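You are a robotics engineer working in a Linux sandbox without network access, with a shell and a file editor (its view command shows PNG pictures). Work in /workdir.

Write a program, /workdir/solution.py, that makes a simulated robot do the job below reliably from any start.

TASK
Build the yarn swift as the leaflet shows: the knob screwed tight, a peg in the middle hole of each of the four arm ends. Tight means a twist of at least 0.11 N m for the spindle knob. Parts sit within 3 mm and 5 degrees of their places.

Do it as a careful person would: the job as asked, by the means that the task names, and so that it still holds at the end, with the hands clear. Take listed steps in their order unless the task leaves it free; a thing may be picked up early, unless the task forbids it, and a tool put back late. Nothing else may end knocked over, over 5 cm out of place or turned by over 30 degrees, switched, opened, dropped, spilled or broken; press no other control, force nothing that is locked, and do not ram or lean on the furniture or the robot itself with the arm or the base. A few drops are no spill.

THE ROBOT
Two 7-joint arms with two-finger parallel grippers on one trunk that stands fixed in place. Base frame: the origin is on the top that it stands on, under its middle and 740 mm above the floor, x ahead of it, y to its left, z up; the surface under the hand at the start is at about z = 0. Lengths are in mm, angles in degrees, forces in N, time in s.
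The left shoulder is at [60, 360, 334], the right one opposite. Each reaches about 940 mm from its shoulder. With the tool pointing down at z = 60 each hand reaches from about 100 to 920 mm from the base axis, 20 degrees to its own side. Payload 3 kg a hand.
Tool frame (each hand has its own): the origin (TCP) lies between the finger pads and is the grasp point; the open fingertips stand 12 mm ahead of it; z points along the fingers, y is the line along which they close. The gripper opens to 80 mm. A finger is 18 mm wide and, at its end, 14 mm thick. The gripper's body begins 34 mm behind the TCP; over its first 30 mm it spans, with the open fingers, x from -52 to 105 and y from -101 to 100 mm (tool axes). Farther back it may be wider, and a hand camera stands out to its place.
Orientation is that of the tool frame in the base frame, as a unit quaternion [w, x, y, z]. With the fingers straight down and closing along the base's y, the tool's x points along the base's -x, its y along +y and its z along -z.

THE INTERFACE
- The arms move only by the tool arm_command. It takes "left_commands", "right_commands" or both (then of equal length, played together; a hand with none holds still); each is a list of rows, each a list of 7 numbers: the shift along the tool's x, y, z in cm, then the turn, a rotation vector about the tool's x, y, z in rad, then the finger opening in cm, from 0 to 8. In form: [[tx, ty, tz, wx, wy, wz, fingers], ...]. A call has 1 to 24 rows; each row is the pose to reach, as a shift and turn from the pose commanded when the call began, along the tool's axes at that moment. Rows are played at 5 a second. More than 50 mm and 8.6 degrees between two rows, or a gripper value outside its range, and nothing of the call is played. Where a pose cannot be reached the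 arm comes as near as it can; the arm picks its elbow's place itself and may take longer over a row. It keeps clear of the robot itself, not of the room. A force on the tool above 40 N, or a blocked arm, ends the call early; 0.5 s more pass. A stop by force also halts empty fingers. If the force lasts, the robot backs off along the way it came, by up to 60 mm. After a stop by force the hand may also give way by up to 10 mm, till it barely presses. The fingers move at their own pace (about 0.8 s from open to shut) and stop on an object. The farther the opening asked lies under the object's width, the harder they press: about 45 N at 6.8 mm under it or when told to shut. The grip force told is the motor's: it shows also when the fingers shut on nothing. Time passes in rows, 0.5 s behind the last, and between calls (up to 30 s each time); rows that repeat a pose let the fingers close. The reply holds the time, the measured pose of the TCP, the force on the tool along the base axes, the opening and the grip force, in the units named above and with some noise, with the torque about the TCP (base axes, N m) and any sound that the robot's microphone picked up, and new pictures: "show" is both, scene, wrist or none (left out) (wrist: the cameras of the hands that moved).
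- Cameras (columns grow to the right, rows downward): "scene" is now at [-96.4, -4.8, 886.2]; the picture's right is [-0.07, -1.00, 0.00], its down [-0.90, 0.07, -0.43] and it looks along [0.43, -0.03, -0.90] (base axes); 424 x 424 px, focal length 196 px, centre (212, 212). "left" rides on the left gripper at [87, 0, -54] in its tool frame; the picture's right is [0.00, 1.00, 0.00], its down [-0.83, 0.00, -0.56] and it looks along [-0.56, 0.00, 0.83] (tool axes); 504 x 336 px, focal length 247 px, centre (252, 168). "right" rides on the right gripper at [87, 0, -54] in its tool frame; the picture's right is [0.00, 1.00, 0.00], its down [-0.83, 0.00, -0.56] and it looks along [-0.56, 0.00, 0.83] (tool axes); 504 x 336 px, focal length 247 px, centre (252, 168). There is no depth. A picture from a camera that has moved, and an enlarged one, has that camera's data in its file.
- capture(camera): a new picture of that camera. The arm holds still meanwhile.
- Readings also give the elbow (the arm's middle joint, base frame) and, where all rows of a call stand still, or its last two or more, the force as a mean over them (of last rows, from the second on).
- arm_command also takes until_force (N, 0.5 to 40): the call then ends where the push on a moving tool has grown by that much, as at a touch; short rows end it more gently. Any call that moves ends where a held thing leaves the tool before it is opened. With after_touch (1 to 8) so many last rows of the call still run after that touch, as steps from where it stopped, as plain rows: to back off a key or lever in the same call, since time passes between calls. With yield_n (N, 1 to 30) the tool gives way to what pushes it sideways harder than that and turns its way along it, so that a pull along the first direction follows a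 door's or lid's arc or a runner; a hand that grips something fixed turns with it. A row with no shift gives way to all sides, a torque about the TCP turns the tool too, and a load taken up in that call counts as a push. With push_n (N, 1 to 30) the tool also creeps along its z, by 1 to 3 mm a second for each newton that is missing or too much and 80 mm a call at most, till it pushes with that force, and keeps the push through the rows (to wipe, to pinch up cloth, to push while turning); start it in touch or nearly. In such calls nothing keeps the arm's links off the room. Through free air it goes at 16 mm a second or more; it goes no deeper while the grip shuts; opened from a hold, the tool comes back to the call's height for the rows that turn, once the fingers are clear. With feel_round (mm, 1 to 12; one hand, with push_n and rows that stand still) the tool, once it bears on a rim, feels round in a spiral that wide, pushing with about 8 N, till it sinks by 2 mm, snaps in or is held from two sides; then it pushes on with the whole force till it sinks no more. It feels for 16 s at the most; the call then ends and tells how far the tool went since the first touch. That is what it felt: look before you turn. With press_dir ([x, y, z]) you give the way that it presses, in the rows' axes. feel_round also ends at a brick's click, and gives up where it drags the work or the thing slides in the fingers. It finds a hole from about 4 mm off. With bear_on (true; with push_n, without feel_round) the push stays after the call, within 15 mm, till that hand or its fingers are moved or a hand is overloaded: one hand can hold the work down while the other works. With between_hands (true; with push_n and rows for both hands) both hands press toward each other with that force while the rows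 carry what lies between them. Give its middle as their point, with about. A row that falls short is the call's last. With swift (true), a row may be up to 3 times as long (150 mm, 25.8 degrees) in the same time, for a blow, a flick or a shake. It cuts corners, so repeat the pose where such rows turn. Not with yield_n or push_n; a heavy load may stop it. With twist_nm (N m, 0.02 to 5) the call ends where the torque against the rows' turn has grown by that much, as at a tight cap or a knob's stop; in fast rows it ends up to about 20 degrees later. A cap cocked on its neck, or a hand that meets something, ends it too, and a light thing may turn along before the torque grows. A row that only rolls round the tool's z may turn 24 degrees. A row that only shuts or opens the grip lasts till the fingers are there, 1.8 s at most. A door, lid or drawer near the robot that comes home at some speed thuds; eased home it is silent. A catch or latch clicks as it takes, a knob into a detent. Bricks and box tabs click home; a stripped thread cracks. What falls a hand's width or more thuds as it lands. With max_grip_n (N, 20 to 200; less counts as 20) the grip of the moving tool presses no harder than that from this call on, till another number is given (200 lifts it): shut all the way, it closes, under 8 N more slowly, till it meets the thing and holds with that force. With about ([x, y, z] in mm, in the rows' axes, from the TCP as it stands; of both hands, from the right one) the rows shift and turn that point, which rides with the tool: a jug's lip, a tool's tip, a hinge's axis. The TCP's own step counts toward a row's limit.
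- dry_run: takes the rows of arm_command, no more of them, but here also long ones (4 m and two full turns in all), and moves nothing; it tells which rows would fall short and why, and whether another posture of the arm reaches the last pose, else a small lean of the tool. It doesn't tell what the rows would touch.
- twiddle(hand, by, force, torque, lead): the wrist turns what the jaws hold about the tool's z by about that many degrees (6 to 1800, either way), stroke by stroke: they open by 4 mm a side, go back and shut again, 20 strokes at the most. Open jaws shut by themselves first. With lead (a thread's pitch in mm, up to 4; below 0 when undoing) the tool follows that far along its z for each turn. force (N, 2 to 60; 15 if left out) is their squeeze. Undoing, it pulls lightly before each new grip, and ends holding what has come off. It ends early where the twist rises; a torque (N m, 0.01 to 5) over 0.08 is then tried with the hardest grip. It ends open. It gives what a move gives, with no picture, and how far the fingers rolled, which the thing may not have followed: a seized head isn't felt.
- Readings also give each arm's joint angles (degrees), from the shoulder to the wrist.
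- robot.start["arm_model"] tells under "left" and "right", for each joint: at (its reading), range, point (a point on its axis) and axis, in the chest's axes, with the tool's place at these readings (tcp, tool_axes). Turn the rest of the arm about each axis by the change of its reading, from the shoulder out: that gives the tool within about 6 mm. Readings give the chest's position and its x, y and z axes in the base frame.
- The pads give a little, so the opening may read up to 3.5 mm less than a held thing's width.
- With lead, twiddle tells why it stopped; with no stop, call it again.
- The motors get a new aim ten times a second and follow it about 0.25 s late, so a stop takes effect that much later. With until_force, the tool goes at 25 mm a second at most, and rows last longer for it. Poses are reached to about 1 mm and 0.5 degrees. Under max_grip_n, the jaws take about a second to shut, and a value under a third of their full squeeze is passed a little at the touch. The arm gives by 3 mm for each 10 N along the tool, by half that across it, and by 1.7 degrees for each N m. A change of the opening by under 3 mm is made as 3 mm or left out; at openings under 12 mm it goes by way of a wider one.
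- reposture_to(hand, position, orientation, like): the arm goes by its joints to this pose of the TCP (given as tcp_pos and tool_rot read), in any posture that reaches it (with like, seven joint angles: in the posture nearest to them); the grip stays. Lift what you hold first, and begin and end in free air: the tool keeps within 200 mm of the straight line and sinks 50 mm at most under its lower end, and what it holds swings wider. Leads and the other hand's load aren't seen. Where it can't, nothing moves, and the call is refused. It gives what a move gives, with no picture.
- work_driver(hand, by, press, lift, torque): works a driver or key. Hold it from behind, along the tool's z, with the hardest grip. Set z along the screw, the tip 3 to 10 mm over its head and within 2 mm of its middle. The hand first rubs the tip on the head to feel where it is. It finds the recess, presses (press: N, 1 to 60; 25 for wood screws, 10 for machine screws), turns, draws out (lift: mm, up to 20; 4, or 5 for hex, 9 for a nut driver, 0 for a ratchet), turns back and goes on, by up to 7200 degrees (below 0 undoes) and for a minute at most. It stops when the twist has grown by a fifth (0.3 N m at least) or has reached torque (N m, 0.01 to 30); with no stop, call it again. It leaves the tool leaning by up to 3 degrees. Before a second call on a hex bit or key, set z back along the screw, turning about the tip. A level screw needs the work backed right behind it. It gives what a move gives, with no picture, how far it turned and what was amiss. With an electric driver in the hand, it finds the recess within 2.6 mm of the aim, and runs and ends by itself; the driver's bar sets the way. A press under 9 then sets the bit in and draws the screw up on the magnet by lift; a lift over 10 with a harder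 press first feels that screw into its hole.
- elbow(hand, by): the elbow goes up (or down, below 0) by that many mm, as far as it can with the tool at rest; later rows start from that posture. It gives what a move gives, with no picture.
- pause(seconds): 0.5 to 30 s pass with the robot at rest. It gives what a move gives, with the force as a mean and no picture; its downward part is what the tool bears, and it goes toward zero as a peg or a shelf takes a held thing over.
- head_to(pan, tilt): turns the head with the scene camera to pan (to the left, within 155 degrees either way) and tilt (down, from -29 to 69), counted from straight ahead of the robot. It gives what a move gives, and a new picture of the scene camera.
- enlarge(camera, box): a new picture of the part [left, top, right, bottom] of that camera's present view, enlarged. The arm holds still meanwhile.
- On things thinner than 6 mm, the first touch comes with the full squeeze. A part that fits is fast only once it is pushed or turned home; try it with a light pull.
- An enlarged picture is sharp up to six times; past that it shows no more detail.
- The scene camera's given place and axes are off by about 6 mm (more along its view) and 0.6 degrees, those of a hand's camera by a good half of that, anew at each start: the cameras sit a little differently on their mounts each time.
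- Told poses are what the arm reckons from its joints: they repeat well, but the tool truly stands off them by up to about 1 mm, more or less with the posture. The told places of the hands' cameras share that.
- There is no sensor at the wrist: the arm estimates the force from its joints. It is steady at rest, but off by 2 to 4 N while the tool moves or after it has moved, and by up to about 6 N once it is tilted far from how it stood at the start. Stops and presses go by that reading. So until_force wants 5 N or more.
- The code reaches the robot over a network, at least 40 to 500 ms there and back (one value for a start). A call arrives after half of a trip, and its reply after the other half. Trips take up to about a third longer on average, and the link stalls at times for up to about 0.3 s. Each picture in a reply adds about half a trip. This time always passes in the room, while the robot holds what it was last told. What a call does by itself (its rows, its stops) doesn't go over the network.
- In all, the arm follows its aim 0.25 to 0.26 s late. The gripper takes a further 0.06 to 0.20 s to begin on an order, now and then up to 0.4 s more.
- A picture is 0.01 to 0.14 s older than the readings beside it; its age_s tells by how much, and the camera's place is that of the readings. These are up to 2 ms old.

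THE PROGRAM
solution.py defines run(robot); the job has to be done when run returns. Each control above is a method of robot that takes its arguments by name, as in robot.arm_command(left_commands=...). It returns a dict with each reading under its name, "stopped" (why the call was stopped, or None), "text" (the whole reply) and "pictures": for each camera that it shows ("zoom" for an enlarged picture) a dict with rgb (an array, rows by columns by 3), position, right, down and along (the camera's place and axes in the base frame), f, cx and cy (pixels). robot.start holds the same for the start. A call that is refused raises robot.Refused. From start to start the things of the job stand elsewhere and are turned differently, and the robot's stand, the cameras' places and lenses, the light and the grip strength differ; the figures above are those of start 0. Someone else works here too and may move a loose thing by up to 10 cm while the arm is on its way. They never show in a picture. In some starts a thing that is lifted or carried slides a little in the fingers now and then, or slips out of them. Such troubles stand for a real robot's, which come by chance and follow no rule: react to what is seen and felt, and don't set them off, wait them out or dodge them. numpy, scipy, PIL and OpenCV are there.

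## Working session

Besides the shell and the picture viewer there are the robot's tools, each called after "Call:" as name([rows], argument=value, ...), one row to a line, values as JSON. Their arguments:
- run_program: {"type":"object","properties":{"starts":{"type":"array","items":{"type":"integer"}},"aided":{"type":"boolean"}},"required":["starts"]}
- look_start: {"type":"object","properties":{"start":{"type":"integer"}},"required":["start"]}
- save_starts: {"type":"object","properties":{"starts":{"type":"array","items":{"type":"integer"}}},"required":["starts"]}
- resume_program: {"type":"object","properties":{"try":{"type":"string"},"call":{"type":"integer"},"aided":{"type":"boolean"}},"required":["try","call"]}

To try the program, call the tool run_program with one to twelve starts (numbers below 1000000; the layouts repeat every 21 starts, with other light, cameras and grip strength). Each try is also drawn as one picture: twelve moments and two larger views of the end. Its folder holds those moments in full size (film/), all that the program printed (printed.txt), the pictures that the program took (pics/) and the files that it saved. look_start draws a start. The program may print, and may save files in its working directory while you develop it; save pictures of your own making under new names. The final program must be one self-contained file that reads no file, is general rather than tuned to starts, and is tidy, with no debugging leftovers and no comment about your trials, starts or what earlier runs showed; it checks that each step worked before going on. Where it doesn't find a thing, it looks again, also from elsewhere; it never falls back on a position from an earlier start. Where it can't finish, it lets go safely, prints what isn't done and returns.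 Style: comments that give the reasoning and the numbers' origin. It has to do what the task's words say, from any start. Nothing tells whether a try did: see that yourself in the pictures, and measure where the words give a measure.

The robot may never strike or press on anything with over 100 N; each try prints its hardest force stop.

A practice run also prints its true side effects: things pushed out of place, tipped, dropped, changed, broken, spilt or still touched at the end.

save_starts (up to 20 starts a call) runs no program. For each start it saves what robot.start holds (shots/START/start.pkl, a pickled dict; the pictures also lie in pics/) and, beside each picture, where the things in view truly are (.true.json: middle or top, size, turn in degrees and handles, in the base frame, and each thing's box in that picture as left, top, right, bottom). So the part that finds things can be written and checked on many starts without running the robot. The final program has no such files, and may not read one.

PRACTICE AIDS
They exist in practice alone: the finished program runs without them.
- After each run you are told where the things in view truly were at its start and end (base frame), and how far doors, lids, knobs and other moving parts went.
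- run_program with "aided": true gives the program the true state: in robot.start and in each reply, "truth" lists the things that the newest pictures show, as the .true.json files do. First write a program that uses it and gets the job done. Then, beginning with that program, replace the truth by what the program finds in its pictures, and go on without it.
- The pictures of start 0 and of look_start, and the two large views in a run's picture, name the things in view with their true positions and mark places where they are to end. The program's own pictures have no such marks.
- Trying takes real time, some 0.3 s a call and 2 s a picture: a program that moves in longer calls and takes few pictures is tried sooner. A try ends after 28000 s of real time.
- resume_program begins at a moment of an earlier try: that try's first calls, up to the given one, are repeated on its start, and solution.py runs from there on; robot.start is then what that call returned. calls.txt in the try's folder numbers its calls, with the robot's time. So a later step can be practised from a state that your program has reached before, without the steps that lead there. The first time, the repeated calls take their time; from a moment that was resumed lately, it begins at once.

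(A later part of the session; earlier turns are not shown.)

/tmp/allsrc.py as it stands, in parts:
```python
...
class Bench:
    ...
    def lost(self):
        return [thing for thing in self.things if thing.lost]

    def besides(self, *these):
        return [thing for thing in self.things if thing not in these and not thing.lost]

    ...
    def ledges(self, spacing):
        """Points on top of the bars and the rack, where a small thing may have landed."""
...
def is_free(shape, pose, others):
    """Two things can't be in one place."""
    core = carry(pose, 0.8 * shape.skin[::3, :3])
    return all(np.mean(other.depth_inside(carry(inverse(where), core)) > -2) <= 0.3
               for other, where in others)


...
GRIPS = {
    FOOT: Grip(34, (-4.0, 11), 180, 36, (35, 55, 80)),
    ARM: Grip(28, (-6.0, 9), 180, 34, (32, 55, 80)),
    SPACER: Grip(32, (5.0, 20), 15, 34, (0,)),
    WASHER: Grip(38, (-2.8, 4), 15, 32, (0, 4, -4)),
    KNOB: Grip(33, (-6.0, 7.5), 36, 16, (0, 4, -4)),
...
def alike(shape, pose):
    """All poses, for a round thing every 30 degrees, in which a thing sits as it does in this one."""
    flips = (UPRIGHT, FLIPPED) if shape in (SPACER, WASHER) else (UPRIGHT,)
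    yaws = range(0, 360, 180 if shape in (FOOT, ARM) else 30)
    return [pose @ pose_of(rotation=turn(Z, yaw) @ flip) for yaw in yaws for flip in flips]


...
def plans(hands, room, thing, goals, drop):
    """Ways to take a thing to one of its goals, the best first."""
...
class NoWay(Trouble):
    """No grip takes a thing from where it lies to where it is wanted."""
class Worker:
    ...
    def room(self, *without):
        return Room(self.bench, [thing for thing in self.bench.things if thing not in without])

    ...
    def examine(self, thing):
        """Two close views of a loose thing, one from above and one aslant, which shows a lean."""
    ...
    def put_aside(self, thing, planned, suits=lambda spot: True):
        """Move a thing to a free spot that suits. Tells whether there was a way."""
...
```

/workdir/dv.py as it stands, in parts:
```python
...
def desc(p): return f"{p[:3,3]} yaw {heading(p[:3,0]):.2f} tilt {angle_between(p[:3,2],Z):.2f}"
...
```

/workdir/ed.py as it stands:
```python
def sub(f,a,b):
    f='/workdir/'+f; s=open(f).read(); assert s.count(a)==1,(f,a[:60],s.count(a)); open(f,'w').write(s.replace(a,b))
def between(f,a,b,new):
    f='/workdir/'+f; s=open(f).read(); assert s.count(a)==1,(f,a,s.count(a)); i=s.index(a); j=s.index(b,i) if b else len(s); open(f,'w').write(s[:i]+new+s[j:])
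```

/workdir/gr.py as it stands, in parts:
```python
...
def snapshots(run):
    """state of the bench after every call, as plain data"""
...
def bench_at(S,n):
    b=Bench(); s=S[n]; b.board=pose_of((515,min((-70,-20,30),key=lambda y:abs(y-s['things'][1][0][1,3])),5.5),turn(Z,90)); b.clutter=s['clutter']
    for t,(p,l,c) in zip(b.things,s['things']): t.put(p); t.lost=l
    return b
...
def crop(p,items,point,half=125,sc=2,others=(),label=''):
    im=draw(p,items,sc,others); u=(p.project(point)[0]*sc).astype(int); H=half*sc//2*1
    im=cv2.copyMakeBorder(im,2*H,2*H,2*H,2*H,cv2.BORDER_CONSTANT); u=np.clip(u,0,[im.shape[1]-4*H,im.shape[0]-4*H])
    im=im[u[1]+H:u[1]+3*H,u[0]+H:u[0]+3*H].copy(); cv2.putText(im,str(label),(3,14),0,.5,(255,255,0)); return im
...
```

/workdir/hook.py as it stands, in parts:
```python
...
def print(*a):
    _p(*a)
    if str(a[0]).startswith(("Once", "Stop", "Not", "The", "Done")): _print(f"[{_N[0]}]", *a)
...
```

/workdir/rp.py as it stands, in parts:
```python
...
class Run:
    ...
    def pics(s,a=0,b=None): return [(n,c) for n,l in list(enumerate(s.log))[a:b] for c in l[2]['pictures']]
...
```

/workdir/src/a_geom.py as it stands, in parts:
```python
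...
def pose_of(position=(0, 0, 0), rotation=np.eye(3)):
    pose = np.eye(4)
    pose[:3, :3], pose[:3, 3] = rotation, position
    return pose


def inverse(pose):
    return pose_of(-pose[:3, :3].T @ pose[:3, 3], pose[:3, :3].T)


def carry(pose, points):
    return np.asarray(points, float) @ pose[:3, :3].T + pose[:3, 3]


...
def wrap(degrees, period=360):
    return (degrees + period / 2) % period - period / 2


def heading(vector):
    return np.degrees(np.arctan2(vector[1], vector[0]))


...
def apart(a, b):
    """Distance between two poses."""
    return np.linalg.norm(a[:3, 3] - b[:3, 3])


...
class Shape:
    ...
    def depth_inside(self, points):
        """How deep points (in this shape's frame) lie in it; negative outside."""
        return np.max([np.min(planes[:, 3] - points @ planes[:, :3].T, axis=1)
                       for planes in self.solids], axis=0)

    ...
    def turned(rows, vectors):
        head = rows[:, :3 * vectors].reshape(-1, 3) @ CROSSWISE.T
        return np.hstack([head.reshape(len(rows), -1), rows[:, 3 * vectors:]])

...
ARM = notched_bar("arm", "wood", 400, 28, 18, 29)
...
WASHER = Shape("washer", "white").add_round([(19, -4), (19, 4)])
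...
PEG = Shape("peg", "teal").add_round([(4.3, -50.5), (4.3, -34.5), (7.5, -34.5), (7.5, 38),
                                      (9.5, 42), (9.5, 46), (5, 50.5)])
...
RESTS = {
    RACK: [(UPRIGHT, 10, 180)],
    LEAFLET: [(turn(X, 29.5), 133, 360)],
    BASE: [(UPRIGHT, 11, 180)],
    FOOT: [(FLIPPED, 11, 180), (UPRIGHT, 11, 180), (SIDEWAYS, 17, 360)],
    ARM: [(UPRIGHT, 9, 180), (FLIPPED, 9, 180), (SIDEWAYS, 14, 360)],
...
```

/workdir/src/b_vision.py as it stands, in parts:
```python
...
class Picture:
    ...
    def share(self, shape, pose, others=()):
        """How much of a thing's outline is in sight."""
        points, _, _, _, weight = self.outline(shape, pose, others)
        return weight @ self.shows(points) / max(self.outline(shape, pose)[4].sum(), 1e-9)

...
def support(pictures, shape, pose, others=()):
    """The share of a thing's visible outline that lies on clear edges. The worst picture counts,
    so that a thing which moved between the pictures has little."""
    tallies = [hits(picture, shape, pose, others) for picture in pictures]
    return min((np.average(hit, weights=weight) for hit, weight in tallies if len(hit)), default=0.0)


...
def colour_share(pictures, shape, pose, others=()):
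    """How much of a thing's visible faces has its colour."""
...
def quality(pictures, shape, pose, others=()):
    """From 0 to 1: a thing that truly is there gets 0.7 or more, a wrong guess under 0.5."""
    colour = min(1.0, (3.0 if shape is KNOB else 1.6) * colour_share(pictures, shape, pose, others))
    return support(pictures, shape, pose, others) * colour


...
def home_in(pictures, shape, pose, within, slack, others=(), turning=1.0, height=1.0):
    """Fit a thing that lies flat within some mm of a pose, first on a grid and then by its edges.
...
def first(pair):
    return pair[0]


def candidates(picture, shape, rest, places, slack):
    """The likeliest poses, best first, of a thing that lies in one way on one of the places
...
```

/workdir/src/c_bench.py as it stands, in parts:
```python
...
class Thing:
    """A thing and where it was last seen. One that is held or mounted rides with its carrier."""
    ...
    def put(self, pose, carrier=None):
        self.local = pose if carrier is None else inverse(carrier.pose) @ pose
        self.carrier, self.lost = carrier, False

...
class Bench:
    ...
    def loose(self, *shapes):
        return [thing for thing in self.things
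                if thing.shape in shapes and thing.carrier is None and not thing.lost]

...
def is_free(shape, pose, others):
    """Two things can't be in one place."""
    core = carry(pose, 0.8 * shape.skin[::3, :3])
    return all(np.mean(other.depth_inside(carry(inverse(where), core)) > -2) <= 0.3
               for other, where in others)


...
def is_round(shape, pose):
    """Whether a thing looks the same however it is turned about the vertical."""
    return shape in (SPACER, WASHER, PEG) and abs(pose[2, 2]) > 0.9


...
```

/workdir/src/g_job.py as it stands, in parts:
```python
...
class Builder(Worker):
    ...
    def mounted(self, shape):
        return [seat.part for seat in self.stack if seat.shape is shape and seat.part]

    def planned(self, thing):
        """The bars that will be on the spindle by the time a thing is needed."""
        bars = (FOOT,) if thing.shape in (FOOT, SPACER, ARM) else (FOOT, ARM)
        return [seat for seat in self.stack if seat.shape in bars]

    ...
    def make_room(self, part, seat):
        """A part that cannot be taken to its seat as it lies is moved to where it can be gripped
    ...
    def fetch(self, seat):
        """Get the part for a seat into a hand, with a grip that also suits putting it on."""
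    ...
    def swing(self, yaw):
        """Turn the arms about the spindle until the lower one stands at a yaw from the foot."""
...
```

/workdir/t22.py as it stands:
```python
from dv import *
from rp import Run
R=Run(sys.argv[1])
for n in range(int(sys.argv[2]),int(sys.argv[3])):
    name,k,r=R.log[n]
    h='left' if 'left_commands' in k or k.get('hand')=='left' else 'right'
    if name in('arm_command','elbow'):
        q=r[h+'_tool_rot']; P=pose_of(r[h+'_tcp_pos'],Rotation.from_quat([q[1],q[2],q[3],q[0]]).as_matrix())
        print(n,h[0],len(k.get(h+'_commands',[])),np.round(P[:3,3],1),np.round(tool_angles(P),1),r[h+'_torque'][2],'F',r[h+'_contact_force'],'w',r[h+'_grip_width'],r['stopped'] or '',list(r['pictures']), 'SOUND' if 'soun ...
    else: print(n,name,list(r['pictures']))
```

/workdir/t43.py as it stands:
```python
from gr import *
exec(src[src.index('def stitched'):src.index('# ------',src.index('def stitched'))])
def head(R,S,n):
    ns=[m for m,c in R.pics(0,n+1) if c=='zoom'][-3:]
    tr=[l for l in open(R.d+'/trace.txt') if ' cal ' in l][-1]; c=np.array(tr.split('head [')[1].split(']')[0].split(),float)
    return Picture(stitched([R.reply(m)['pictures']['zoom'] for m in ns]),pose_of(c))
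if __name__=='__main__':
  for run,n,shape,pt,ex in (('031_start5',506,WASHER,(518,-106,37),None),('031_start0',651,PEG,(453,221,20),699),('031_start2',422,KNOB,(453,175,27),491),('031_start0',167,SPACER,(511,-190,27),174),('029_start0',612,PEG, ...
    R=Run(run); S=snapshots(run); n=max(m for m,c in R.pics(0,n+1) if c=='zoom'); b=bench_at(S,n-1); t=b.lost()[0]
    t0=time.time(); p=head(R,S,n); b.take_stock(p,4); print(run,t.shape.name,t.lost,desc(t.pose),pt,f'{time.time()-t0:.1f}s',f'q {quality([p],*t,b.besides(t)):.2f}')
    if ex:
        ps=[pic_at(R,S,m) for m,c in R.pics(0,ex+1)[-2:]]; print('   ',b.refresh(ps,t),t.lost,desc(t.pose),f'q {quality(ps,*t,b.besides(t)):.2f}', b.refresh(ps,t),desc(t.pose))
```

```bash
cd /workdir && cat src/g_job.py
```

```text
# ---------------------------------------------------------------------------------------------
# The swift
# ---------------------------------------------------------------------------------------------

SPINDLE_TIP = 100 * Z      # in the frame of the foot that carries it
THREAD_LENGTH = 7.5        # from where the knob first rests on the thread to its seat
FULL_THREAD = 360 * THREAD_LENGTH / 1.25      # degrees, at the pitch of M8
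TIGHT = 0.14               # N m: the 0.11 asked for, and the doubt about the reading's zero


class Seat(Thing):
    """Where a part belongs, and how far above that it first meets the spindle or its hole."""

    def __init__(self, shape, carrier, position, rotation, entry):
        super().__init__(shape)
        self.local, self.carrier, self.lost = pose_of(position, rotation), carrier, False
        self.entry, self.part = entry, None
        # How far the part may slide down by itself when it is let go. A bar stays in its notch.
        self.drop = {SPACER: 20, WASHER: 20, FOOT: 8, ARM: 6}.get(shape, 1)


class Builder(Worker):
    def __init__(self, robot):
        super().__init__(robot)
        base = self.bench.base

        def on_spindle(shape, height, rotation=UPRIGHT):
            return Seat(shape, base, height * Z, rotation, SPINDLE_TIP[2] - height - shape.skin[:, 2].min())

        # Heights of the parts' middles: feet 22 mm thick, spacer 40, washers 8, arms 18, knob 21.
        self.wheel = on_spindle(ARM, 68, turn(Z, 45))      # the arms turn freely, as one
        upper_arm = Seat(ARM, self.wheel, (0, 0, 0), CROSSWISE, self.wheel.entry)
        self.knob = on_spindle(KNOB, 96.5 + THREAD_LENGTH)
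        self.stack = [on_spindle(FOOT, 0, CROSSWISE), on_spindle(SPACER, 31),
                      on_spindle(WASHER, 55), self.wheel, upper_arm, on_spindle(WASHER, 81), self.knob]
        self.holes = [Seat(PEG, self.wheel, 155 * out + 43.5 * Z, UPRIGHT, TENON) for out in circle(4)]
        self.home, self.astray = None, False       # where the swift belongs; whether it was missed
        self.screwed, self.tight = 0.0, False      # degrees that the knob has been turned

    def mounted(self, shape):
        return [seat.part for seat in self.stack if seat.shape is shape and seat.part]

    def planned(self, thing):
        """The bars that will be on the spindle by the time a thing is needed."""
        bars = (FOOT,) if thing.shape in (FOOT, SPACER, ARM) else (FOOT, ARM)
        return [seat for seat in self.stack if seat.shape in bars]

    def begin(self):
        overview = self.survey()
        if self.bench.base.lost:
            raise Trouble("the foot with the spindle is not to be seen")
        self.calibrate(overview)
        self.home = self.bench.base.pose

    def locate_swift(self, picture):
        """The swift is light and shifts a little with each part, and its arms turn at a touch.
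        Once they are on, they tell where it stands; the feet are often hidden then."""
        bench, base = self.bench, self.bench.base
        feet, arms = [base] + self.mounted(FOOT), self.mounted(ARM)
        self.astray = True
        if arms:
            wheel = follow(picture, (ARM, BOTH_ARMS)[len(arms) - 1], self.wheel.pose, bench.besides(*arms),
                           180 / len(arms), 110)
            if wheel is None:
                raise Trouble("the swift is not where it was")
            base.put(shifted(base.pose, wheel[:3, 3] - self.wheel.position))
            self.wheel.put(wheel, base)
        shape, others = (BASE, BOTH_FEET)[len(feet) - 1], bench.besides(*feet)
        if picture.share(shape, base.pose, others) > 0.15:
            pose = follow(picture, shape, base.pose, others, 180 / len(feet), 0 if arms else 110)
            if pose is None and not arms:
                raise Trouble("the swift is not where it was")
            if pose is not None:
                base.put(pose)
            if arms:
                self.wheel.put(pose_of(self.wheel.position, wheel[:3, :3]), base)
        self.astray = False

    def view_swift(self, point):
        """Look at a point of the swift, aslant so that heights show, and across its foot."""
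        hand = self.use(self.hand_for(point))
        yaws = heading(self.bench.base.pose[:3, 0]) + np.array([-120, -90, -60, 60, 90, 120])
        picture, = self.views(hand, point, (0,), 230, yaws)
        self.locate_swift(picture)
        return hand, picture

    def choose(self, seat):
        """The loose part for a seat: the right way up, and the nearest, which is most in the way."""
        self.find_lost()
        parts = self.bench.loose(seat.shape)
        if not parts:
            raise Trouble(f"no {seat.shape.name} is to be found")
        return min(parts, key=lambda part: apart(part.pose, self.bench.base.pose)
                   - 1000 * (seat.shape is ARM) * part.pose[2, 2] * seat.pose[2, 2])

    def clear_way(self, seat, part):
        """Put aside what lies where a bar is to go, or could not be gripped once it is there."""
        for thing in self.bench.loose(ARM, SPACER, WASHER, KNOB, PEG):
            if thing is part or apart(thing.pose, seat.pose) > 400:
                continue
            points = carry(inverse(seat.pose) @ thing.pose, thing.shape.skin[:, :3])
            later = Room(self.bench, self.bench.besides(thing, part) + [seat])
            barred = any(grips_on(thing, self.room(thing, part))) and not any(grips_on(thing, later))
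            if seat.shape.depth_inside(points).max() > -8 or barred:
                self.examine(thing)
                if not self.put_aside(thing, self.planned(thing)):
                    raise NoWay(f"there is no way to put the {thing.shape.name} aside")

    def make_room(self, part, seat):
        """A part that cannot be taken to its seat as it lies is moved to where it can be gripped
        afresh. If it is hemmed in, the swift's arms or its neighbours have to give way."""
        def suits(spot):
            there = Thing(part.shape)
            there.put(spot)
            return bool(plans(self.hands, room, there, alike(*seat), seat.drop))

        def gap(thing):
            return -part.shape.depth_inside(carry(inverse(part.pose) @ thing.pose, thing.shape.skin[:, :3])).max()

        room = self.room(part)
        if self.put_aside(part, self.planned(part), suits):
            return
        arms, out = self.mounted(ARM), part.position - self.bench.base.position
        if arms and np.linalg.norm(out) < 260:
            angle = wrap(heading(out) + 90 / len(arms) - heading(self.wheel.pose[:3, 0]), 180 / len(arms))
            if abs(angle) > 10:
                self.swing(heading(self.wheel.local[:3, 0]) + angle)
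                return
        for thing in sorted(self.bench.loose(*GRIPS), key=gap):
            if thing is not part and gap(thing) < 80 and not (thing.shape is PEG and is_round(*thing)):
                self.examine(thing)
                if self.put_aside(thing, self.planned(thing)):
                    return

    def fetch(self, seat):
        """Get the part for a seat into a hand, with a grip that also suits putting it on."""
        part = self.choose(seat)
        if seat.shape in (FOOT, ARM):
            self.clear_way(seat, part)
        self.examine(part)
        try:
            plan = self.plan(part, alike(*seat), seat.drop)
        except NoWay:
            self.make_room(part, seat)
            raise
        return self.grasp(part, plan), plan

    def take_aim(self, hand, seat, plan):
        """Hold the part beside the spindle or the hole and see both in one picture, so that the
        camera's errors cancel. Returns the tool pose that has the part on its seat."""
        part, bench = hand.held, self.bench
        if seat.shape in (FOOT, ARM):
            aside = 42 * plan.place[:3, 1]
        else:
            aside = -(14 if seat.shape is PEG else 38) * unit(plan.place[:3, 0] * [1, 1, 0])
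        self.travel(hand, shifted(plan.place, aside + Z * (seat.entry + 14)))
        picture = hand.look()
        self.fit_in_hand(hand, picture)
        if seat.shape is PEG:
            host = max(self.mounted(ARM), key=lambda arm: abs(arm.pose[:3, 0] @ (seat.position - arm.position)))
            mouth = seat.position - 34.5 * Z
            pose = home_in([picture], *host, 8, 1.2, bench.besides(host), turning=0.7)
            if support([picture], ARM, pose, bench.besides(host)) < 0.5:
                self.astray = True
                raise Trouble("the arm is not where it was")
        else:
            expected = bench.base.pose
            self.locate_swift(picture)
            if apart(bench.base.pose, expected) > 12:
                raise Trouble("the swift has moved")
            host, mouth = bench.base, carry(bench.base.pose, SPINDLE_TIP)
            pose = host.pose
        close = hand.zoom(picture, mouth, 22)
        pose = refine([close], host.shape, pose, deviations((1.5, 1.5, 0.1), 0), bench.besides(host),
                      reaches=(14, 8, 5, 4))
        goal = shifted(seat.pose, (carry(pose @ inverse(host.pose), mouth) - mouth) * [1, 1, 0])
        tools = [pose @ inverse(part.local) for pose in alike(seat.shape, goal)]
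        return min(tools, key=lambda tool: np.linalg.norm(tool[:3, :3] - plan.place[:3, :3]))

    def steer_home(self, hand):
        """The work nudges the light foot about; a part that is held on its spindle takes it back."""
        base = self.bench.base
        way = self.home[:3, 3] - base.position
        if 1.5 < np.linalg.norm(way) < 15:
            hand.move(shifted(hand.aim, way), mm=1)
            base.put(shifted(base.pose, way))

    def put_on(self, seat):
        if seat is self.knob:
            self.screwed, self.tight, seat.local[2, 3] = 0.0, False, 96.5 + THREAD_LENGTH
        hand, plan = self.fetch(seat)
        part, base = hand.held, self.bench.base
        tool = self.take_aim(hand, seat, plan)
        short = self.room(part).lift(carry(tool, hand_points(plan.opening)), 3)
        self.insert(hand, tool, seat.entry, np.clip(short, 0, seat.drop))
        if seat.shape not in (KNOB, PEG):
            base.put(pose_of([*part.position[:2], base.position[2]], base.pose[:3, :3]))
            self.steer_home(hand)
        rotation = (tool @ part.local)[:3, :3]
        self.release(hand, plan.opening)
        seat.part = part
        part.put(pose_of(seat.position, rotation), seat)

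    def sits(self, seat, picture):
        """Whether a picture shows a part on its seat. One that is caught stays 8 mm higher or more."""
        part, others = seat.part, self.bench.besides(seat.part)
        pose = refine([picture], *part, deviations((0.7, 0.7, 3), 2), others, reaches=(6, 4, 3, 2))
        seen = quality([picture], part.shape, pose, others) > 0.5 or support([picture], part.shape, pose, others) > 0.8
        return seen and apart(pose, part.pose) < 4.5 and angle_between(pose[:3, 2], part.pose[:3, 2]) < 4.5

    def seek(self, pictures, seat, part):
        """The pose of a part that is on its seat or anywhere straight above it, or None."""
        shape, others = seat.shape, self.bench.besides(part)
        yaws = {FOOT: span(90, 2), ARM: span(90, 1.5), KNOB: (-12, 0, 12)}.get(shape, [0])
        rotations = [turn(Z, yaw) @ seat.pose[:3, :3] for yaw in yaws]
        fits = [best_fit(pictures, shape, rotations, seat.position + np.outer(middle + span(12, 3), Z), 2,
                         deviations((1.5, 1.5, 4), 4), others)
                for middle in np.arange(6, seat.entry + 16, 25)]
        fits = [pose for pose in fits if quality(pictures, shape, pose, others) > 0.55
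                and any(is_plain(picture, shape, pose, others) for picture in pictures)]
        return likeliest(pictures, shape, fits, others) if fits else None

    def filled(self, seat):
        """Whether a seat has its part. A part that slipped on its way may have slid home too, and
        one that is caught higher up counts as loose where it is."""
        part = seat.part or next((thing for thing in self.bench.lost() if thing.shape is seat.shape), None)
        if part is None:
            return False
        hand, picture = self.view_swift(seat.position)
        if seat.part and self.sits(seat, picture):
            return True
        yaws = tool_angles(hand.aim)[0] + np.array([-120, -90, -60, 60, 90, 120])
        pictures = [picture] + self.views(hand, seat.position + Z * seat.entry / 2, (0,), 260, yaws)
        pose = self.seek(pictures, seat, part)
        seat.part = None
        if pose is None:
            part.forget()
        elif apart(pose, seat.pose) > 4.5:
            part.put(pose)
        else:
            seat.part = part
            part.put(seat.pose, seat)
            self.locate_swift(picture)
        return seat.part is not None

    def mount(self, seat):
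        if not self.filled(seat):
            self.put_on(seat)
            if not self.filled(seat):
                raise Trouble(f"the {seat.shape.name} does not sit in its place")

    def swing(self, yaw):
        """Turn the arms about the spindle until the lower one stands at a yaw from the foot."""
        self.view_swift(self.wheel.position)
        axis, bar = self.bench.base.position, self.mounted(ARM)[-1]
        angle = wrap(yaw - heading(self.wheel.local[:3, 0]), 180)
        ways = [(cost + hand.strain(tool) + hand.strain(swung(tool, axis, angle)), hand, tool, opening)
                for cost, grip, opening in grips_on(bar, self.room(bar))
                for hand, tool in itertools.product(self.hands, [bar.pose @ grip])]
        cost, hand, tool, opening = min(ways, key=first, default=[np.inf] * 4)
        if cost == np.inf:
            raise NoWay("there is no way to turn the arms")
        self.travel(self.use(hand), shifted(tool, 45 * Z), opening)
        hand.reach_down(tool)
        hand.shut_on(bar.shape)
        hand.play([swung(tool, axis, part) for part in [*steps(0, angle, 3), angle, angle]])
        hand.open(opening)
        self.wheel.put(swung(self.wheel.pose, axis, angle), self.bench.base)
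        self.view_swift(self.wheel.position)

    def square_up(self):
        """Turn the arms back to the leaflet's 45 degrees from the feet if they have left it."""
        def error():
            return wrap(45 - heading(self.wheel.local[:3, 0]), 180)

        if abs(error()) > 2.5:
            self.swing(45)
            if abs(error()) > 2.5:
                raise Trouble("the arms do not stand as the leaflet shows")

    def holds_fast(self, hand, zero):
        """Turn on in small steps to learn whether the knob is tight. The reading of the twist can be
        0.2 N m off, so the camera has to confirm it: only a tight knob takes the whole swift along."""
        def yaws():
            self.locate_swift(hand.look())
            return np.array([heading(part.pose[:3, 0]) for part in (self.bench.base, self.wheel)])

        before, twists = yaws(), []
        while len(twists) < 2 or len(twists) < 10 and np.mean(twists[-3:]) > TIGHT / 2:
            hand.roll(2.5, 2)
            twists.append(hand.torque[2] - zero)
            if wrap(before - yaws()).min() > 1.2 and np.mean(twists[-3:]) > TIGHT:
                print(f"The knob holds against {np.mean(twists[-3:]):.2f} N m.")
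                return True
        return False

    def stroke(self, hand, zeros):
        """One grip on the knob and a clockwise turn, slow near the seat. zeros gathers the torque
        readings without a twist."""
        def bear_down():
            # The swift would spin along at 0.1 N m; 8 mm of the arm's give are 17 N, good for 0.3.
            hand.move(shifted(hand.aim, -8 * Z), mm=3)

        hand.shut_on(KNOB)
        if self.screwed > 720:
            self.steer_home(hand)
        start = tool_angles(hand.pose)[0]
        bear_down()
        zeros.append(hand.torque[2])
        angle, rows, twist = (144, 12, 0.3) if self.screwed < FULL_THREAD - 250 else (72, 20, 0.2)
        if not hand.roll(angle, rows, twist_nm=twist):
            bear_down()      # the stop has taken the push off
            self.tight = self.holds_fast(hand, np.mean(zeros))
        self.screwed += wrap(start - tool_angles(hand.pose)[0])
        hand.move(shifted(hand.aim, Z * (hand.pose[2, 3] - hand.aim[2, 3])))
        hand.open(46)
        left = 0 if self.tight else max(0, 1 - self.screwed / FULL_THREAD)
        self.knob.local[2, 3] = 96.5 + THREAD_LENGTH * left
        self.knob.part.put(pose_of(self.knob.position, turn(Z, tool_angles(hand.pose)[0])), self.knob)

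    def knob_grip(self, hand):
        """The pads on flats of the ten-sided head, at a height that suits the whole thread, and the
        wrist wound back by half a stroke."""
        flat, axis = heading(self.knob.part.pose[:3, 0]), self.bench.base.position
        yaw = flat + 36 * round((hand.easiest_yaw(axis) + 72 - flat) / 36)
        return pose_of(axis + 105.5 * Z, tool_rotation(yaw))

    def reach_knob(self):
        hand = self.use(self.hand_for(self.knob.position))
        self.travel(hand, shifted(self.knob_grip(hand), 45 * Z), 46)
        self.locate_swift(hand.look())
        hand.reach_down(self.knob_grip(hand))
        return hand

    def tighten(self):
        """Screw the knob down, stroke by stroke."""
        self.mount(self.knob)
        hand, zeros = self.reach_knob(), []
        while not self.tight and self.screwed < FULL_THREAD + 1080:
            hand.glide(self.knob_grip(hand))
            self.stroke(hand, zeros)
            self.locate_swift(hand.look())
        if not (self.tight and self.filled(self.knob)):
            self.screwed, self.tight = self.screwed - 360, False
            raise Trouble("the knob does not come tight")

    def bring_home(self):
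        """Tightening turns and shifts the swift a little. It is taken back by its knob, lifted just
        enough to bear its weight, so that no twist comes on the thread."""
        base = self.bench.base
        for _ in range(3):
            off, spun = apart(base.pose, self.home), angle_between(base.pose[:3, 0], self.home[:3, 0])
            if off < 1.8 and spun < 3 or off > 15:      # farther off, someone has put it there
                return
            hand = self.reach_knob()
            hand.shut_on(KNOB)
            goal = self.home @ inverse(base.pose) @ hand.aim
            for pose in (shifted(hand.aim, 3 * Z), shifted(goal, 3 * Z), goal):
                hand.move(pose, mm=1, degrees=1)
            hand.open(46)
            base.put(self.home)
            self.view_swift(self.knob.position)

    def next_hole(self):
        """The hole nearest to the pegs comes last: a peg there would be in the hand's way."""
        pegs = self.bench.loose(PEG, RACK)
        return max((hole for hole in self.holes if hole.part is None),
                   key=lambda hole: sum(apart(hole.pose, peg.pose) for peg in pegs))

    def recover(self):
        for hand in self.hands:
            self.empty(hand)
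        if self.astray:
            middle = self.bench.base.position
            self.locate_swift(*self.views(self.use(self.hand_for(middle)), middle, (34,), 380))

    def empty(self, hand):
        if hand.held is None and hand.opening == 0:
            hand.open(min(80, round(hand.width) + 12))
        if hand.tangled:
            hand.untangle()
        if hand.held is not None:
            self.put_down(hand, self.planned(hand.held))

    def persist(self, step, *arguments):
        """Try a step up to twelve times, with the hands emptied in between."""
        for attempt in range(12):
            try:
                if attempt:
                    self.recover()
                return step(*arguments)
            except (Trouble, self.robot.Refused) as trouble:
                print(f"Once more: {trouble}.")
        raise Trouble("a step has failed twelve times")

    def build(self):
        self.persist(self.begin)
        for seat in self.stack:
            self.persist(self.mount, seat)
            self.persist(self.square_up)
        self.persist(self.tighten)
        self.persist(self.bring_home)
        self.swift_height = 162      # with pegs
        for _ in self.holes:
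            self.persist(self.square_up)
            self.persist(self.mount, self.next_hole())
        self.persist(self.square_up)
        for hole in self.holes:      # a last look at each peg
            self.persist(self.mount, hole)

    def withdraw(self):
        """Both hands let go and move clear, whatever went wrong before."""
        for hand, step in itertools.product(self.hands, (self.empty, self.empty, self.park)):
            with contextlib.suppress(Trouble, self.robot.Refused):
                step(hand)

    def undone(self):
        jobs = [f"the {seat.shape.name} is not on the spindle" for seat in self.stack if seat.part is None]
        jobs += ["the knob is not tight"] * (not self.tight)
        return jobs + ["an arm end has no peg" for hole in self.holes if hole.part is None]


def run(robot):
    builder = Builder(robot)
    try:
        builder.build()
    except Trouble as trouble:
        print(f"Stopped: {trouble}.")
    builder.withdraw()
    print(f"Not done: {'; '.join(builder.undone())}." if builder.undone() else "The swift is built.")
```

```bash
cd /workdir && cat dv.py; cat > t44.py <<'E'
from t43 import *
run,n,shape,pt='031_start5',506,WASHER,np.array((518,-106,37.))
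R=Run(run); S=snapshots(run); n=max(m for m,c in R.pics(0,n+1) if c=='zoom'); b=bench_at(S,n-1); t=b.lost()[0]
p=head(R,S,n); print([x.shape.name for x in b.lost()])
o=b.besides()
pose=pose_of(pt)
f=home_in([p],WASHER,pose,9,1.5,o,0,4); print(desc(f),quality([p],WASHER,f,o),support([p],WASHER,f,o),colour_share([p],WASHER,f,o),p.share(WASHER,f,o),is_free(WASHER,f,o))
for c in candidates(p,WASHER,RESTS[WASHER][0],b.ledges(7),3.5): print(desc(c),is_free(WASHER,c,o))
cv2.imwrite('/tmp/a.png',np.hstack([crop(p,[],pt,125,4),crop(p,[(WASHER,f)]+[tuple(x) for x in o],pt,125,4)])[...,::-1])
E
python3 t44.py
```

```text
import pickle,sys,time,os
import numpy as np
src=''.join(open('/workdir/src/'+f).read() for f in sorted(os.listdir('/workdir/src')) if f.endswith('.py'))
open('/tmp/allsrc.py','w').write(src)
exec(compile(src,'/tmp/allsrc.py','exec'))
from PIL import Image
np.set_printoptions(precision=2,suppress=True,linewidth=200)
def load(s): return pickle.load(open(f'/workdir/runs/018_start{s}/data.pkl','rb'))
def toolpose(d):
    q=d['rot']; return pose_of(d['tcp'],Rotation.from_quat([q[1],q[2],q[3],q[0]]).as_matrix())
def handpic(d,corr=np.eye(4)): return Picture(d['pic'],corr,toolpose(d),d['g'])
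def draw(p,items,sc=2,others=()):
    im=cv2.resize(np.clip(p.rgb,0,255).astype(np.uint8),None,fx=sc,fy=sc,interpolation=cv2.INTER_CUBIC)
    for k,(shape,pose) in enumerate(items):
        pts,n,b,_,_=p.outline(shape,pose,others); m=p.shows(pts); pts,b=pts[m],b[m]
        for u,bb in zip(p.project(pts)[0],b):
            cv2.circle(im,tuple(int(round(v)) for v in ((u+.5)*sc-.5)*16),12,(0,255,0) if bb else (255,0,255),-1,cv2.LINE_AA,4)
    return im
def sheet(ims,cols,out='/tmp/a.png'):
    h=max(i.shape[0] for i in ims); w=max(i.shape[1] for i in ims)
    M=np.zeros((h*((len(ims)+cols-1)//cols),w*cols,3),np.uint8)
    for k,i in enumerate(ims): M[k//cols*h:k//cols*h+i.shape[0],k%cols*w:k%cols*w+i.shape[1]]=i
    Image.fromarray(M).save(out)
def desc(p): return f"{p[:3,3]} yaw {heading(p[:3,0]):.2f} tilt {angle_between(p[:3,2],Z):.2f}"
Y0={1:-70,8:30,26:-20,27:-20,49:-20,23:-20}
SH={'cross foot':FOOT,'swift arm':ARM,'nylon washer':WASHER,'swift spacer':SPACER,'spindle knob':KNOB,'yarn peg':PEG,'swift foot with spindle':BASE,'grey project board':BOARD}
def tpose(t):
    c=np.array(t['centre'],float); S=SH[t['name']]
    if S is BASE: c[2]=22
    if S is BOARD: c[2]=5.5
    if S is PEG: c[2]=65.5
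    if S is KNOB: c[2]-=0.5
    up=(t['tilt']>90)
    return pose_of(c,turn(Z,t['yaw'])@turn(X,180 if up else 0))
import json
def truths(s):
    L=json.load(open(f'/workdir/shots/{s%21}/pics/000_scene.true.json'))['things']
    return [(SH[t['name']],tpose(t)) for t in L if t['name'] in SH]
def stitched(D,cast=(0,0)):
    ts=[d['pic'] for d in D if d['lab']=='tile']; f=min(t['f'] for t in ts)
    lo=np.min([-np.array([t['cx'],t['cy']])*f/t['f'] for t in ts],0); hi=np.max([(424-np.array([t['cx'],t['cy']]))*f/t['f'] for t in ts],0)
    size=tuple(int(v) for v in hi-lo); im=np.zeros((size[1],size[0],3),np.uint8)
    for t in ts:
        k=f/t['f']; o=-lo-k*np.array([t['cx'],t['cy']])+.5*k-.5
        cv2.warpAffine(t['rgb'],np.array([[k,0,o[0]],[0,k,o[1]]]),size,im,cv2.INTER_LINEAR,cv2.BORDER_TRANSPARENT)
    return Picture(dict(ts[0],rgb=im,f=f,cx=-lo[0],cy=-lo[1]))
def filepic(path,corr=np.eye(4)):
    j=json.load(open(path+'.json')); j['rgb']=np.array(Image.open(path+'.png').convert('RGB')); return Picture(j,corr)
['washer']
[ 516.19 -105.76   36.21] yaw -0.00 tilt 0.22 0.98448064679974 0.98448064679974 0.9101565 0.6417194667678304 False
[ 522.42 -104.98   37.  ] yaw 0.00 tilt 0.00 False
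[ 508.42 -104.92   37.  ] yaw 0.00 tilt 0.00 False
[ 515.36 -118.95   37.  ] yaw 0.00 tilt 0.00 False
```

View /tmp/a.png

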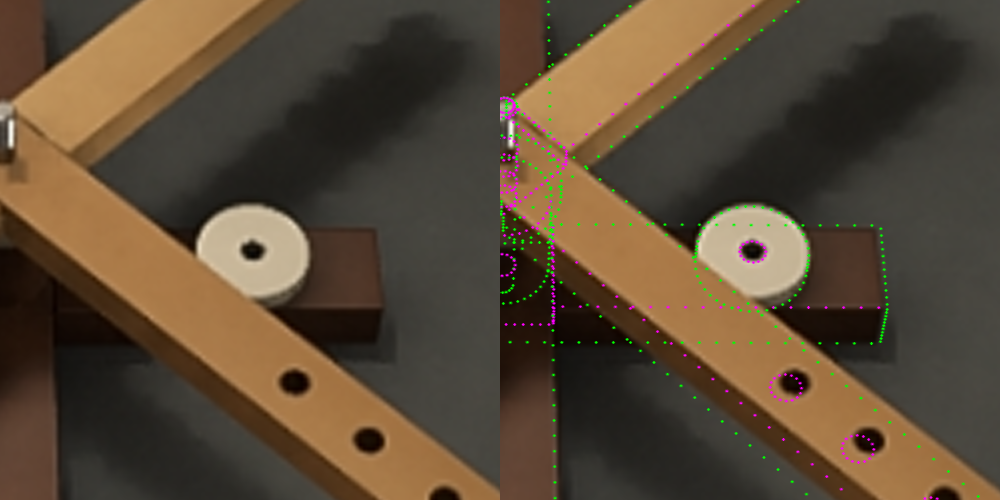

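```bash
cd /workdir && ls runs | tr '\n' ' '; echo; for d in runs/02[0-9]_* runs/031_*; do f=$d/printed.txt; [ -f $f ] && grep -H -i "slipped\|has moved\|not where it was" $f | cut -c1-140 | head -4; done
```

```text
002_start0 003_start0 004_start0 004_start9 005_start0 006_start0 007_start0 008_start0 008_start5 009_start0 010_start0 011_start0 012_start0 013_start0 014_start0 015_start0 016_start1 016_start2 016_start3 016_start4 016_start5 016_start6 016_start7 016_start8 018_start1 018_start23 018_start26 018_start27 018_start49 018_start8 019_start0 020_start0 021_start0 022_start0 023_start0 024_start0 025_start0 025_start2 026_start0 026_start2 027_start1 027_start3 027_start4 027_start5 027_start6 027_start7 027_start8 027_start9 028_start1 028_start23 028_start25 028_start26 028_start28 028_start3 028_start6 028_start8 029_start0 029_start1 029_start28 029_start3 030_start0 030_start2 030_start4 030_start5 031_start0 031_start2 031_start4 031_start5 
runs/025_start2/printed.txt:[368] Once more: the knob has moved.
runs/025_start2/printed.txt:[391] Once more: the knob has moved.
runs/025_start2/printed.txt:[419] Once more: the knob has moved.
runs/025_start2/printed.txt:[444] Once more: the knob has moved.
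runs/026_start2/printed.txt:[585] Once more: the peg is not where it was.
runs/026_start2/printed.txt:[600] Once more: the peg is not where it was.
runs/026_start2/printed.txt:[615] Once more: the peg is not where it was.
runs/026_start2/printed.txt:[630] Once more: the peg is not where it was.
runs/027_start4/printed.txt:[510] Once more: the peg has moved.
runs/027_start6/printed.txt:[429] Once more: the washer slipped out of the fingers.
runs/027_start7/printed.txt:[295] Once more: the washer is not where it was.
runs/027_start7/printed.txt:[497] Once more: the peg has moved.
runs/028_start1/printed.txt:[605] Once more: the swift is not where it was.
runs/028_start1/printed.txt:[609] Once more: the swift is not where it was.
runs/028_start1/printed.txt:[611] Once more: the swift is not where it was.
runs/028_start1/printed.txt:[613] Once more: the swift is not where it was.
runs/028_start23/printed.txt:[560] Once more: the swift is not where it was.
runs/028_start23/printed.txt:[604] Once more: the peg has moved.
runs/028_start25/printed.txt:[526] Once more: the swift is not where it was.
runs/028_start25/printed.txt:[558] Once more: the peg has moved.
runs/028_start26/printed.txt:[187] Once more: the washer has moved.
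runs/028_start26/printed.txt:[580] Once more: the peg has moved.
runs/028_start28/printed.txt:[522] Once more: the swift is not where it was.
runs/028_start28/printed.txt:[526] Once more: the swift is not where it was.
runs/028_start28/printed.txt:[528] Once more: the swift is not where it was.
runs/028_start28/printed.txt:[530] Once more: the swift is not where it was.
runs/028_start3/printed.txt:[211] Once more: the washer slipped out of the fingers.
runs/028_start3/printed.txt:[381] Once more: the washer slipped out of the fingers.
runs/028_start3/printed.txt:[643] Once more: the peg has moved.
runs/028_start6/printed.txt:[433] Once more: the swift is not where it was.
runs/028_start6/printed.txt:[591] Once more: the peg has moved.
runs/028_start8/printed.txt:[577] Once more: the swift is not where it was.
runs/029_start0/printed.txt:[623] Once more: the peg is not where it was.
runs/029_start0/printed.txt:[631] Once more: the peg is not where it was.
runs/029_start0/printed.txt:[639] Once more: the peg is not where it was.
runs/029_start0/printed.txt:[647] Once more: the peg is not where it was.
runs/029_start28/printed.txt:[320] Once more: the washer has moved.
runs/029_start28/printed.txt:[625] Once more: the peg has moved.
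runs/029_start3/printed.txt:[197] Once more: the washer slipped out of the fingers.
runs/029_start3/printed.txt:[628] Once more: the peg has moved.
runs/031_start0/printed.txt:[699] Once more: the peg is not where it was.
runs/031_start0/printed.txt:[743] Once more: the peg is not where it was.
runs/031_start0/printed.txt:[783] Once more: the peg is not where it was.
runs/031_start2/printed.txt:[429] Once more: the knob is not where it was.
runs/031_start2/printed.txt:[447] Once more: the knob is not where it was.
runs/031_start2/printed.txt:[465] Once more: the knob is not where it was.
runs/031_start2/printed.txt:[483] Once more: the knob is not where it was.
runs/031_start4/printed.txt:[141] Once more: the cross foot slipped out of the fingers.
runs/031_start5/printed.txt:[434] Once more: the washer is not where it was.
runs/031_start5/printed.txt:[465] Once more: the washer is not where it was.
runs/031_start5/printed.txt:[496] Once more: the washer is not where it was.
runs/031_start5/printed.txt:[529] Once more: the washer is not where it was.
```

```bash
cd /workdir && cat tr.sh; ./tr.sh 029_start28 605 660 | cut -c1-200; ./tr.sh 031_start4 110 200 | cut -c1-200; python3 t22.py 031_start4 128 143 | cut -c1-220
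```

```text
#!/bin/bash
# tr.sh RUN from to [exclude]
awk -F'[][]' -v a=$2 -v b=$3 '$2>=a && $2<=b' /workdir/runs/$1/trace.txt | grep -v "swift \[\|confirm\| aim \|${4:-zzzz}" | sed 's/\(grasped [0-9.]*\).*/\1/; s/\(caught \[[^]]*\]\).*/\1/' | tr -s ' ' | cut -c1-150
[608] survey lost: []
[615] examine peg [437. 140.3 61.9] yaw -0.1 tilt 0.7 moved [ 2.1 -1.3 -2.8] lost []
[619] plan right cost 1.7 open 27 pick [437.3 140.4 88.4 74.9 0.4 -0.6] place [ 628.2 -125.6 160. 61.8 -0. -0. ]
[625] Once more: the peg has moved.
[630] seek peg None
[636] survey lost: []
[643] examine peg [436.9 140.3 62. ] yaw -0.1 tilt 0.7 moved [ 2.1 -1.4 -2.7] lost []
[647] plan right cost 1.7 open 27 pick [437.2 140.4 88.5 74.9 0.4 -0.6] place [ 628.1 -125.6 160. 61.8 -0. -0. ]
[658] grasped 15.0
[113] grasped 33.8
[117] in hand [ 0.4 -0.2 -0.3] [ 0.1 -0.1 0.1] s 0.81
[122] put down cross foot [ 420.3 -229.6 22.4] yaw -90.0 tilt 0.1
[122] Once more: there is no way to take the cross foot as it lies.
[127] examine cross foot [ 420.5 -230.1 22. ] yaw -90.1 tilt 0.0 moved [ 0.2 -0.5 -0.4] lost []
[131] examine cross foot [ 420.5 -230.1 22. ] yaw -90.1 tilt 0.0 moved [ 0. -0. 0.] lost []
[132] plan right cost 1.5 open 46 pick [ 420.6 -195.1 33. 89.9 36. -0. ] place [ 420. -195. 33. 90. 36. -0.]
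[140] grasped 33.8
[141] Once more: the cross foot slipped out of the fingers.
[148] seek cross foot None
[154] survey lost: []
[158] examine cross foot [ 421.4 -228.4 22. ] yaw 91.3 tilt 0.0 moved [ 0.7 0.3 -1.4] lost []
[162] examine cross foot [ 421.5 -228.4 22. ] yaw 91.3 tilt 0.0 moved [0.1 0. 0. ] lost []
[163] plan right cost 1.5 open 46 pick [ 420.7 -193.4 33. 91.3 36. -0. ] place [ 420. -195. 33. 90. 36. -0.]
[171] grasped 33.8
[175] in hand [-0.1 0.6 -0.7] [ 0.3 -0.1 -0.1] s 0.85
[180] put down cross foot [ 419.9 -230.4 22.3] yaw 90.1 tilt 0.3
[180] Once more: there is no way to take the cross foot as it lies.
[185] examine cross foot [ 420. -231.2 22. ] yaw 90.0 tilt 0.0 moved [ 0.1 -0.8 -0.3] lost []
[189] examine cross foot [ 420.1 -231.2 22. ] yaw 90.0 tilt 0.0 moved [0.1 0.1 0. ] lost []
[190] plan right cost 1.5 open 46 pick [ 420.1 -196.2 33. 90. 36. -0. ] place [ 420. -195. 33. 90. 36. 0.]
[198] grasped 33.8
128 r 4 [ 377.4 -255.   197.1] [29.8  4.9  0. ] 0.07 F [-0.2, 1.0, 0.4] w 79.8  [] 
129 r 1 [ 377.7 -254.7  197. ] [29.7  5.1 -0. ] 0.07 F [0.0, 0.9, 0.3] w 79.8  ['right'] 
130 r 4 [ 457.  -209.5  198.8] [29.5 34.  -0. ] 0.36 F [-3.1, -0.6, -0.2] w 79.8  [] 
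131 r 1 [ 456.9 -209.6  198.7] [29.6 34.  -0.2] 0.34 F [-3.0, -0.7, -0.2] w 79.8  ['right'] 
132 dry_run []
133 r 8 [ 420.4 -195.2  198.8] [90.2 36.1 -0.1] 0.25 F [-1.5, -1.0, -1.8] w 45.8  [] 
134 r 7 [ 419.8 -195.4   76.9] [90.2 36.2 -0.2] 0.27 F [-1.2, -0.8, 0.0] w 45.8  [] 
135 r 1 [ 419.6 -195.5   77.2] [90.3 36.1 -0.3] 0.26 F [-1.1, -0.7, -0.2] w 45.8  ['right'] 
136 r 1 [ 421.2 -194.5   74. ] [90.3 36.1 -0.3] 0.35 F [-2.2, -0.2, 0.0] w 45.8  [] 
137 r 1 [ 420.1 -194.6   73. ] [89.4 35.6  0.5] 0.29 F [-0.8, -0.2, -0.1] w 45.8  [] 
138 r 2 [ 420.5 -195.1   32.3] [90.1 36.3 -0.2] 0.31 F [-2.2, -1.3, -1.3] w 45.8  [] 
139 r 1 [ 420.6 -194.9   32.6] [90.  36.2 -0.1] 0.31 F [-2.2, -1.2, -1.4] w 45.8  ['right'] 
140 r 2 [ 420.5 -194.9   32.5] [90.  36.2 -0.1] 0.3 F [-2.2, -1.1, -1.3] w 33.8  [] 
141 r 10 [ 421.2 -194.   116.8] [90.1 36.1 -0. ] 0.14 F [-0.9, 0.2, -1.6] w 10.2 stopped in row 7 (right hand): the held thing left the tool; the commanded pose is now the measured one [] 
142 r 2 [ 421.2 -194.1  116.7] [90.1 36.1 -0. ] 0.1 F [-1.1, 0.2, -1.3] w 22.0  [] 
```

```bash
cd /workdir && cat ed.py && python3 - <<'E'
from ed import *
sub('src/c_bench.py','''    core = carry(pose, 0.8 * shape.skin[::3, :3])
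    return all(np.mean(other.depth_inside(carry(inverse(where), core)) > -2) <= 0.3''','''    core = carry(pose, 0.8 * shape.skin[::3, :3] - 3 * shape.skin[::3, 3:])
    return all(np.mean(other.depth_inside(carry(inverse(where), core)) > -1) <= 0.3''')
between('src/g_job.py','    def make_room(self, part, seat):','    def fetch(self, seat):','''    def make_room(self, part, seat):
        """A part that cannot be taken to its seat as it lies is moved to where it can be gripped
        afresh. If it is hemmed in, what is round it has to give way first."""
        def suits(spot):
            there = Thing(part.shape)
            there.put(spot)
            return bool(plans(self.hands, self.room(part), there, alike(*seat), seat.drop))

        moved = [part]
        while not self.put_aside(part, self.planned(part), suits):
            if not (self.swing_clear_of(part) or self.move_neighbour(part, moved)):
                raise NoWay(f"the {part.shape.name} is hemmed in")
            self.examine(part)

    def swing_clear_of(self, part):
        """Turn the arms as far from a part under them as they go. Tells whether they were turned."""
        arms, out = len(self.mounted(ARM)), part.position - self.bench.base.position
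        if not arms or np.linalg.norm(out) > 260:
            return False
        angle = wrap(heading(out) + 90 / arms - heading(self.wheel.pose[:3, 0]), 180 / arms)
        if abs(angle) > 10:
            self.swing(heading(self.wheel.local[:3, 0]) + angle)
        return abs(angle) > 10

    def move_neighbour(self, part, moved):
        """Put aside the nearest thing that has not been moved yet, and tell whether there was one.
        The palm is too wide to get down between crossed arms, so the last resort is to take the
        topmost part off the spindle again."""
        def gap(thing):
            points = carry(inverse(part.pose) @ thing.pose, thing.shape.skin[:, :3])
            return -part.shape.depth_inside(points).max()

        near = sorted((thing for thing in self.bench.loose(*GRIPS)
                       if gap(thing) < 80 and not (thing.shape is PEG and is_round(*thing))), key=gap)
        if self.knob.part is None and apart(part.pose, self.bench.base.pose) < 180:
            near += [seat.part for seat in self.stack[4:] if seat.part][-1:]
        for thing in near:
            if thing not in moved:
                moved.append(thing)
                if thing.carrier is None:
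                    self.examine(thing)
                if self.put_aside(thing, self.planned(thing)):
                    return True
        return False

''')
E
grep -n "seat.part\|\.part\b" src/g_job.py | wc -l
```

```text
def sub(f,a,b):
    f='/workdir/'+f; s=open(f).read(); assert s.count(a)==1,(f,a[:60],s.count(a)); open(f,'w').write(s.replace(a,b))
def between(f,a,b,new):
    f='/workdir/'+f; s=open(f).read(); assert s.count(a)==1,(f,a,s.count(a)); i=s.index(a); j=s.index(b,i) if b else len(s); open(f,'w').write(s[:i]+new+s[j:])
16
```

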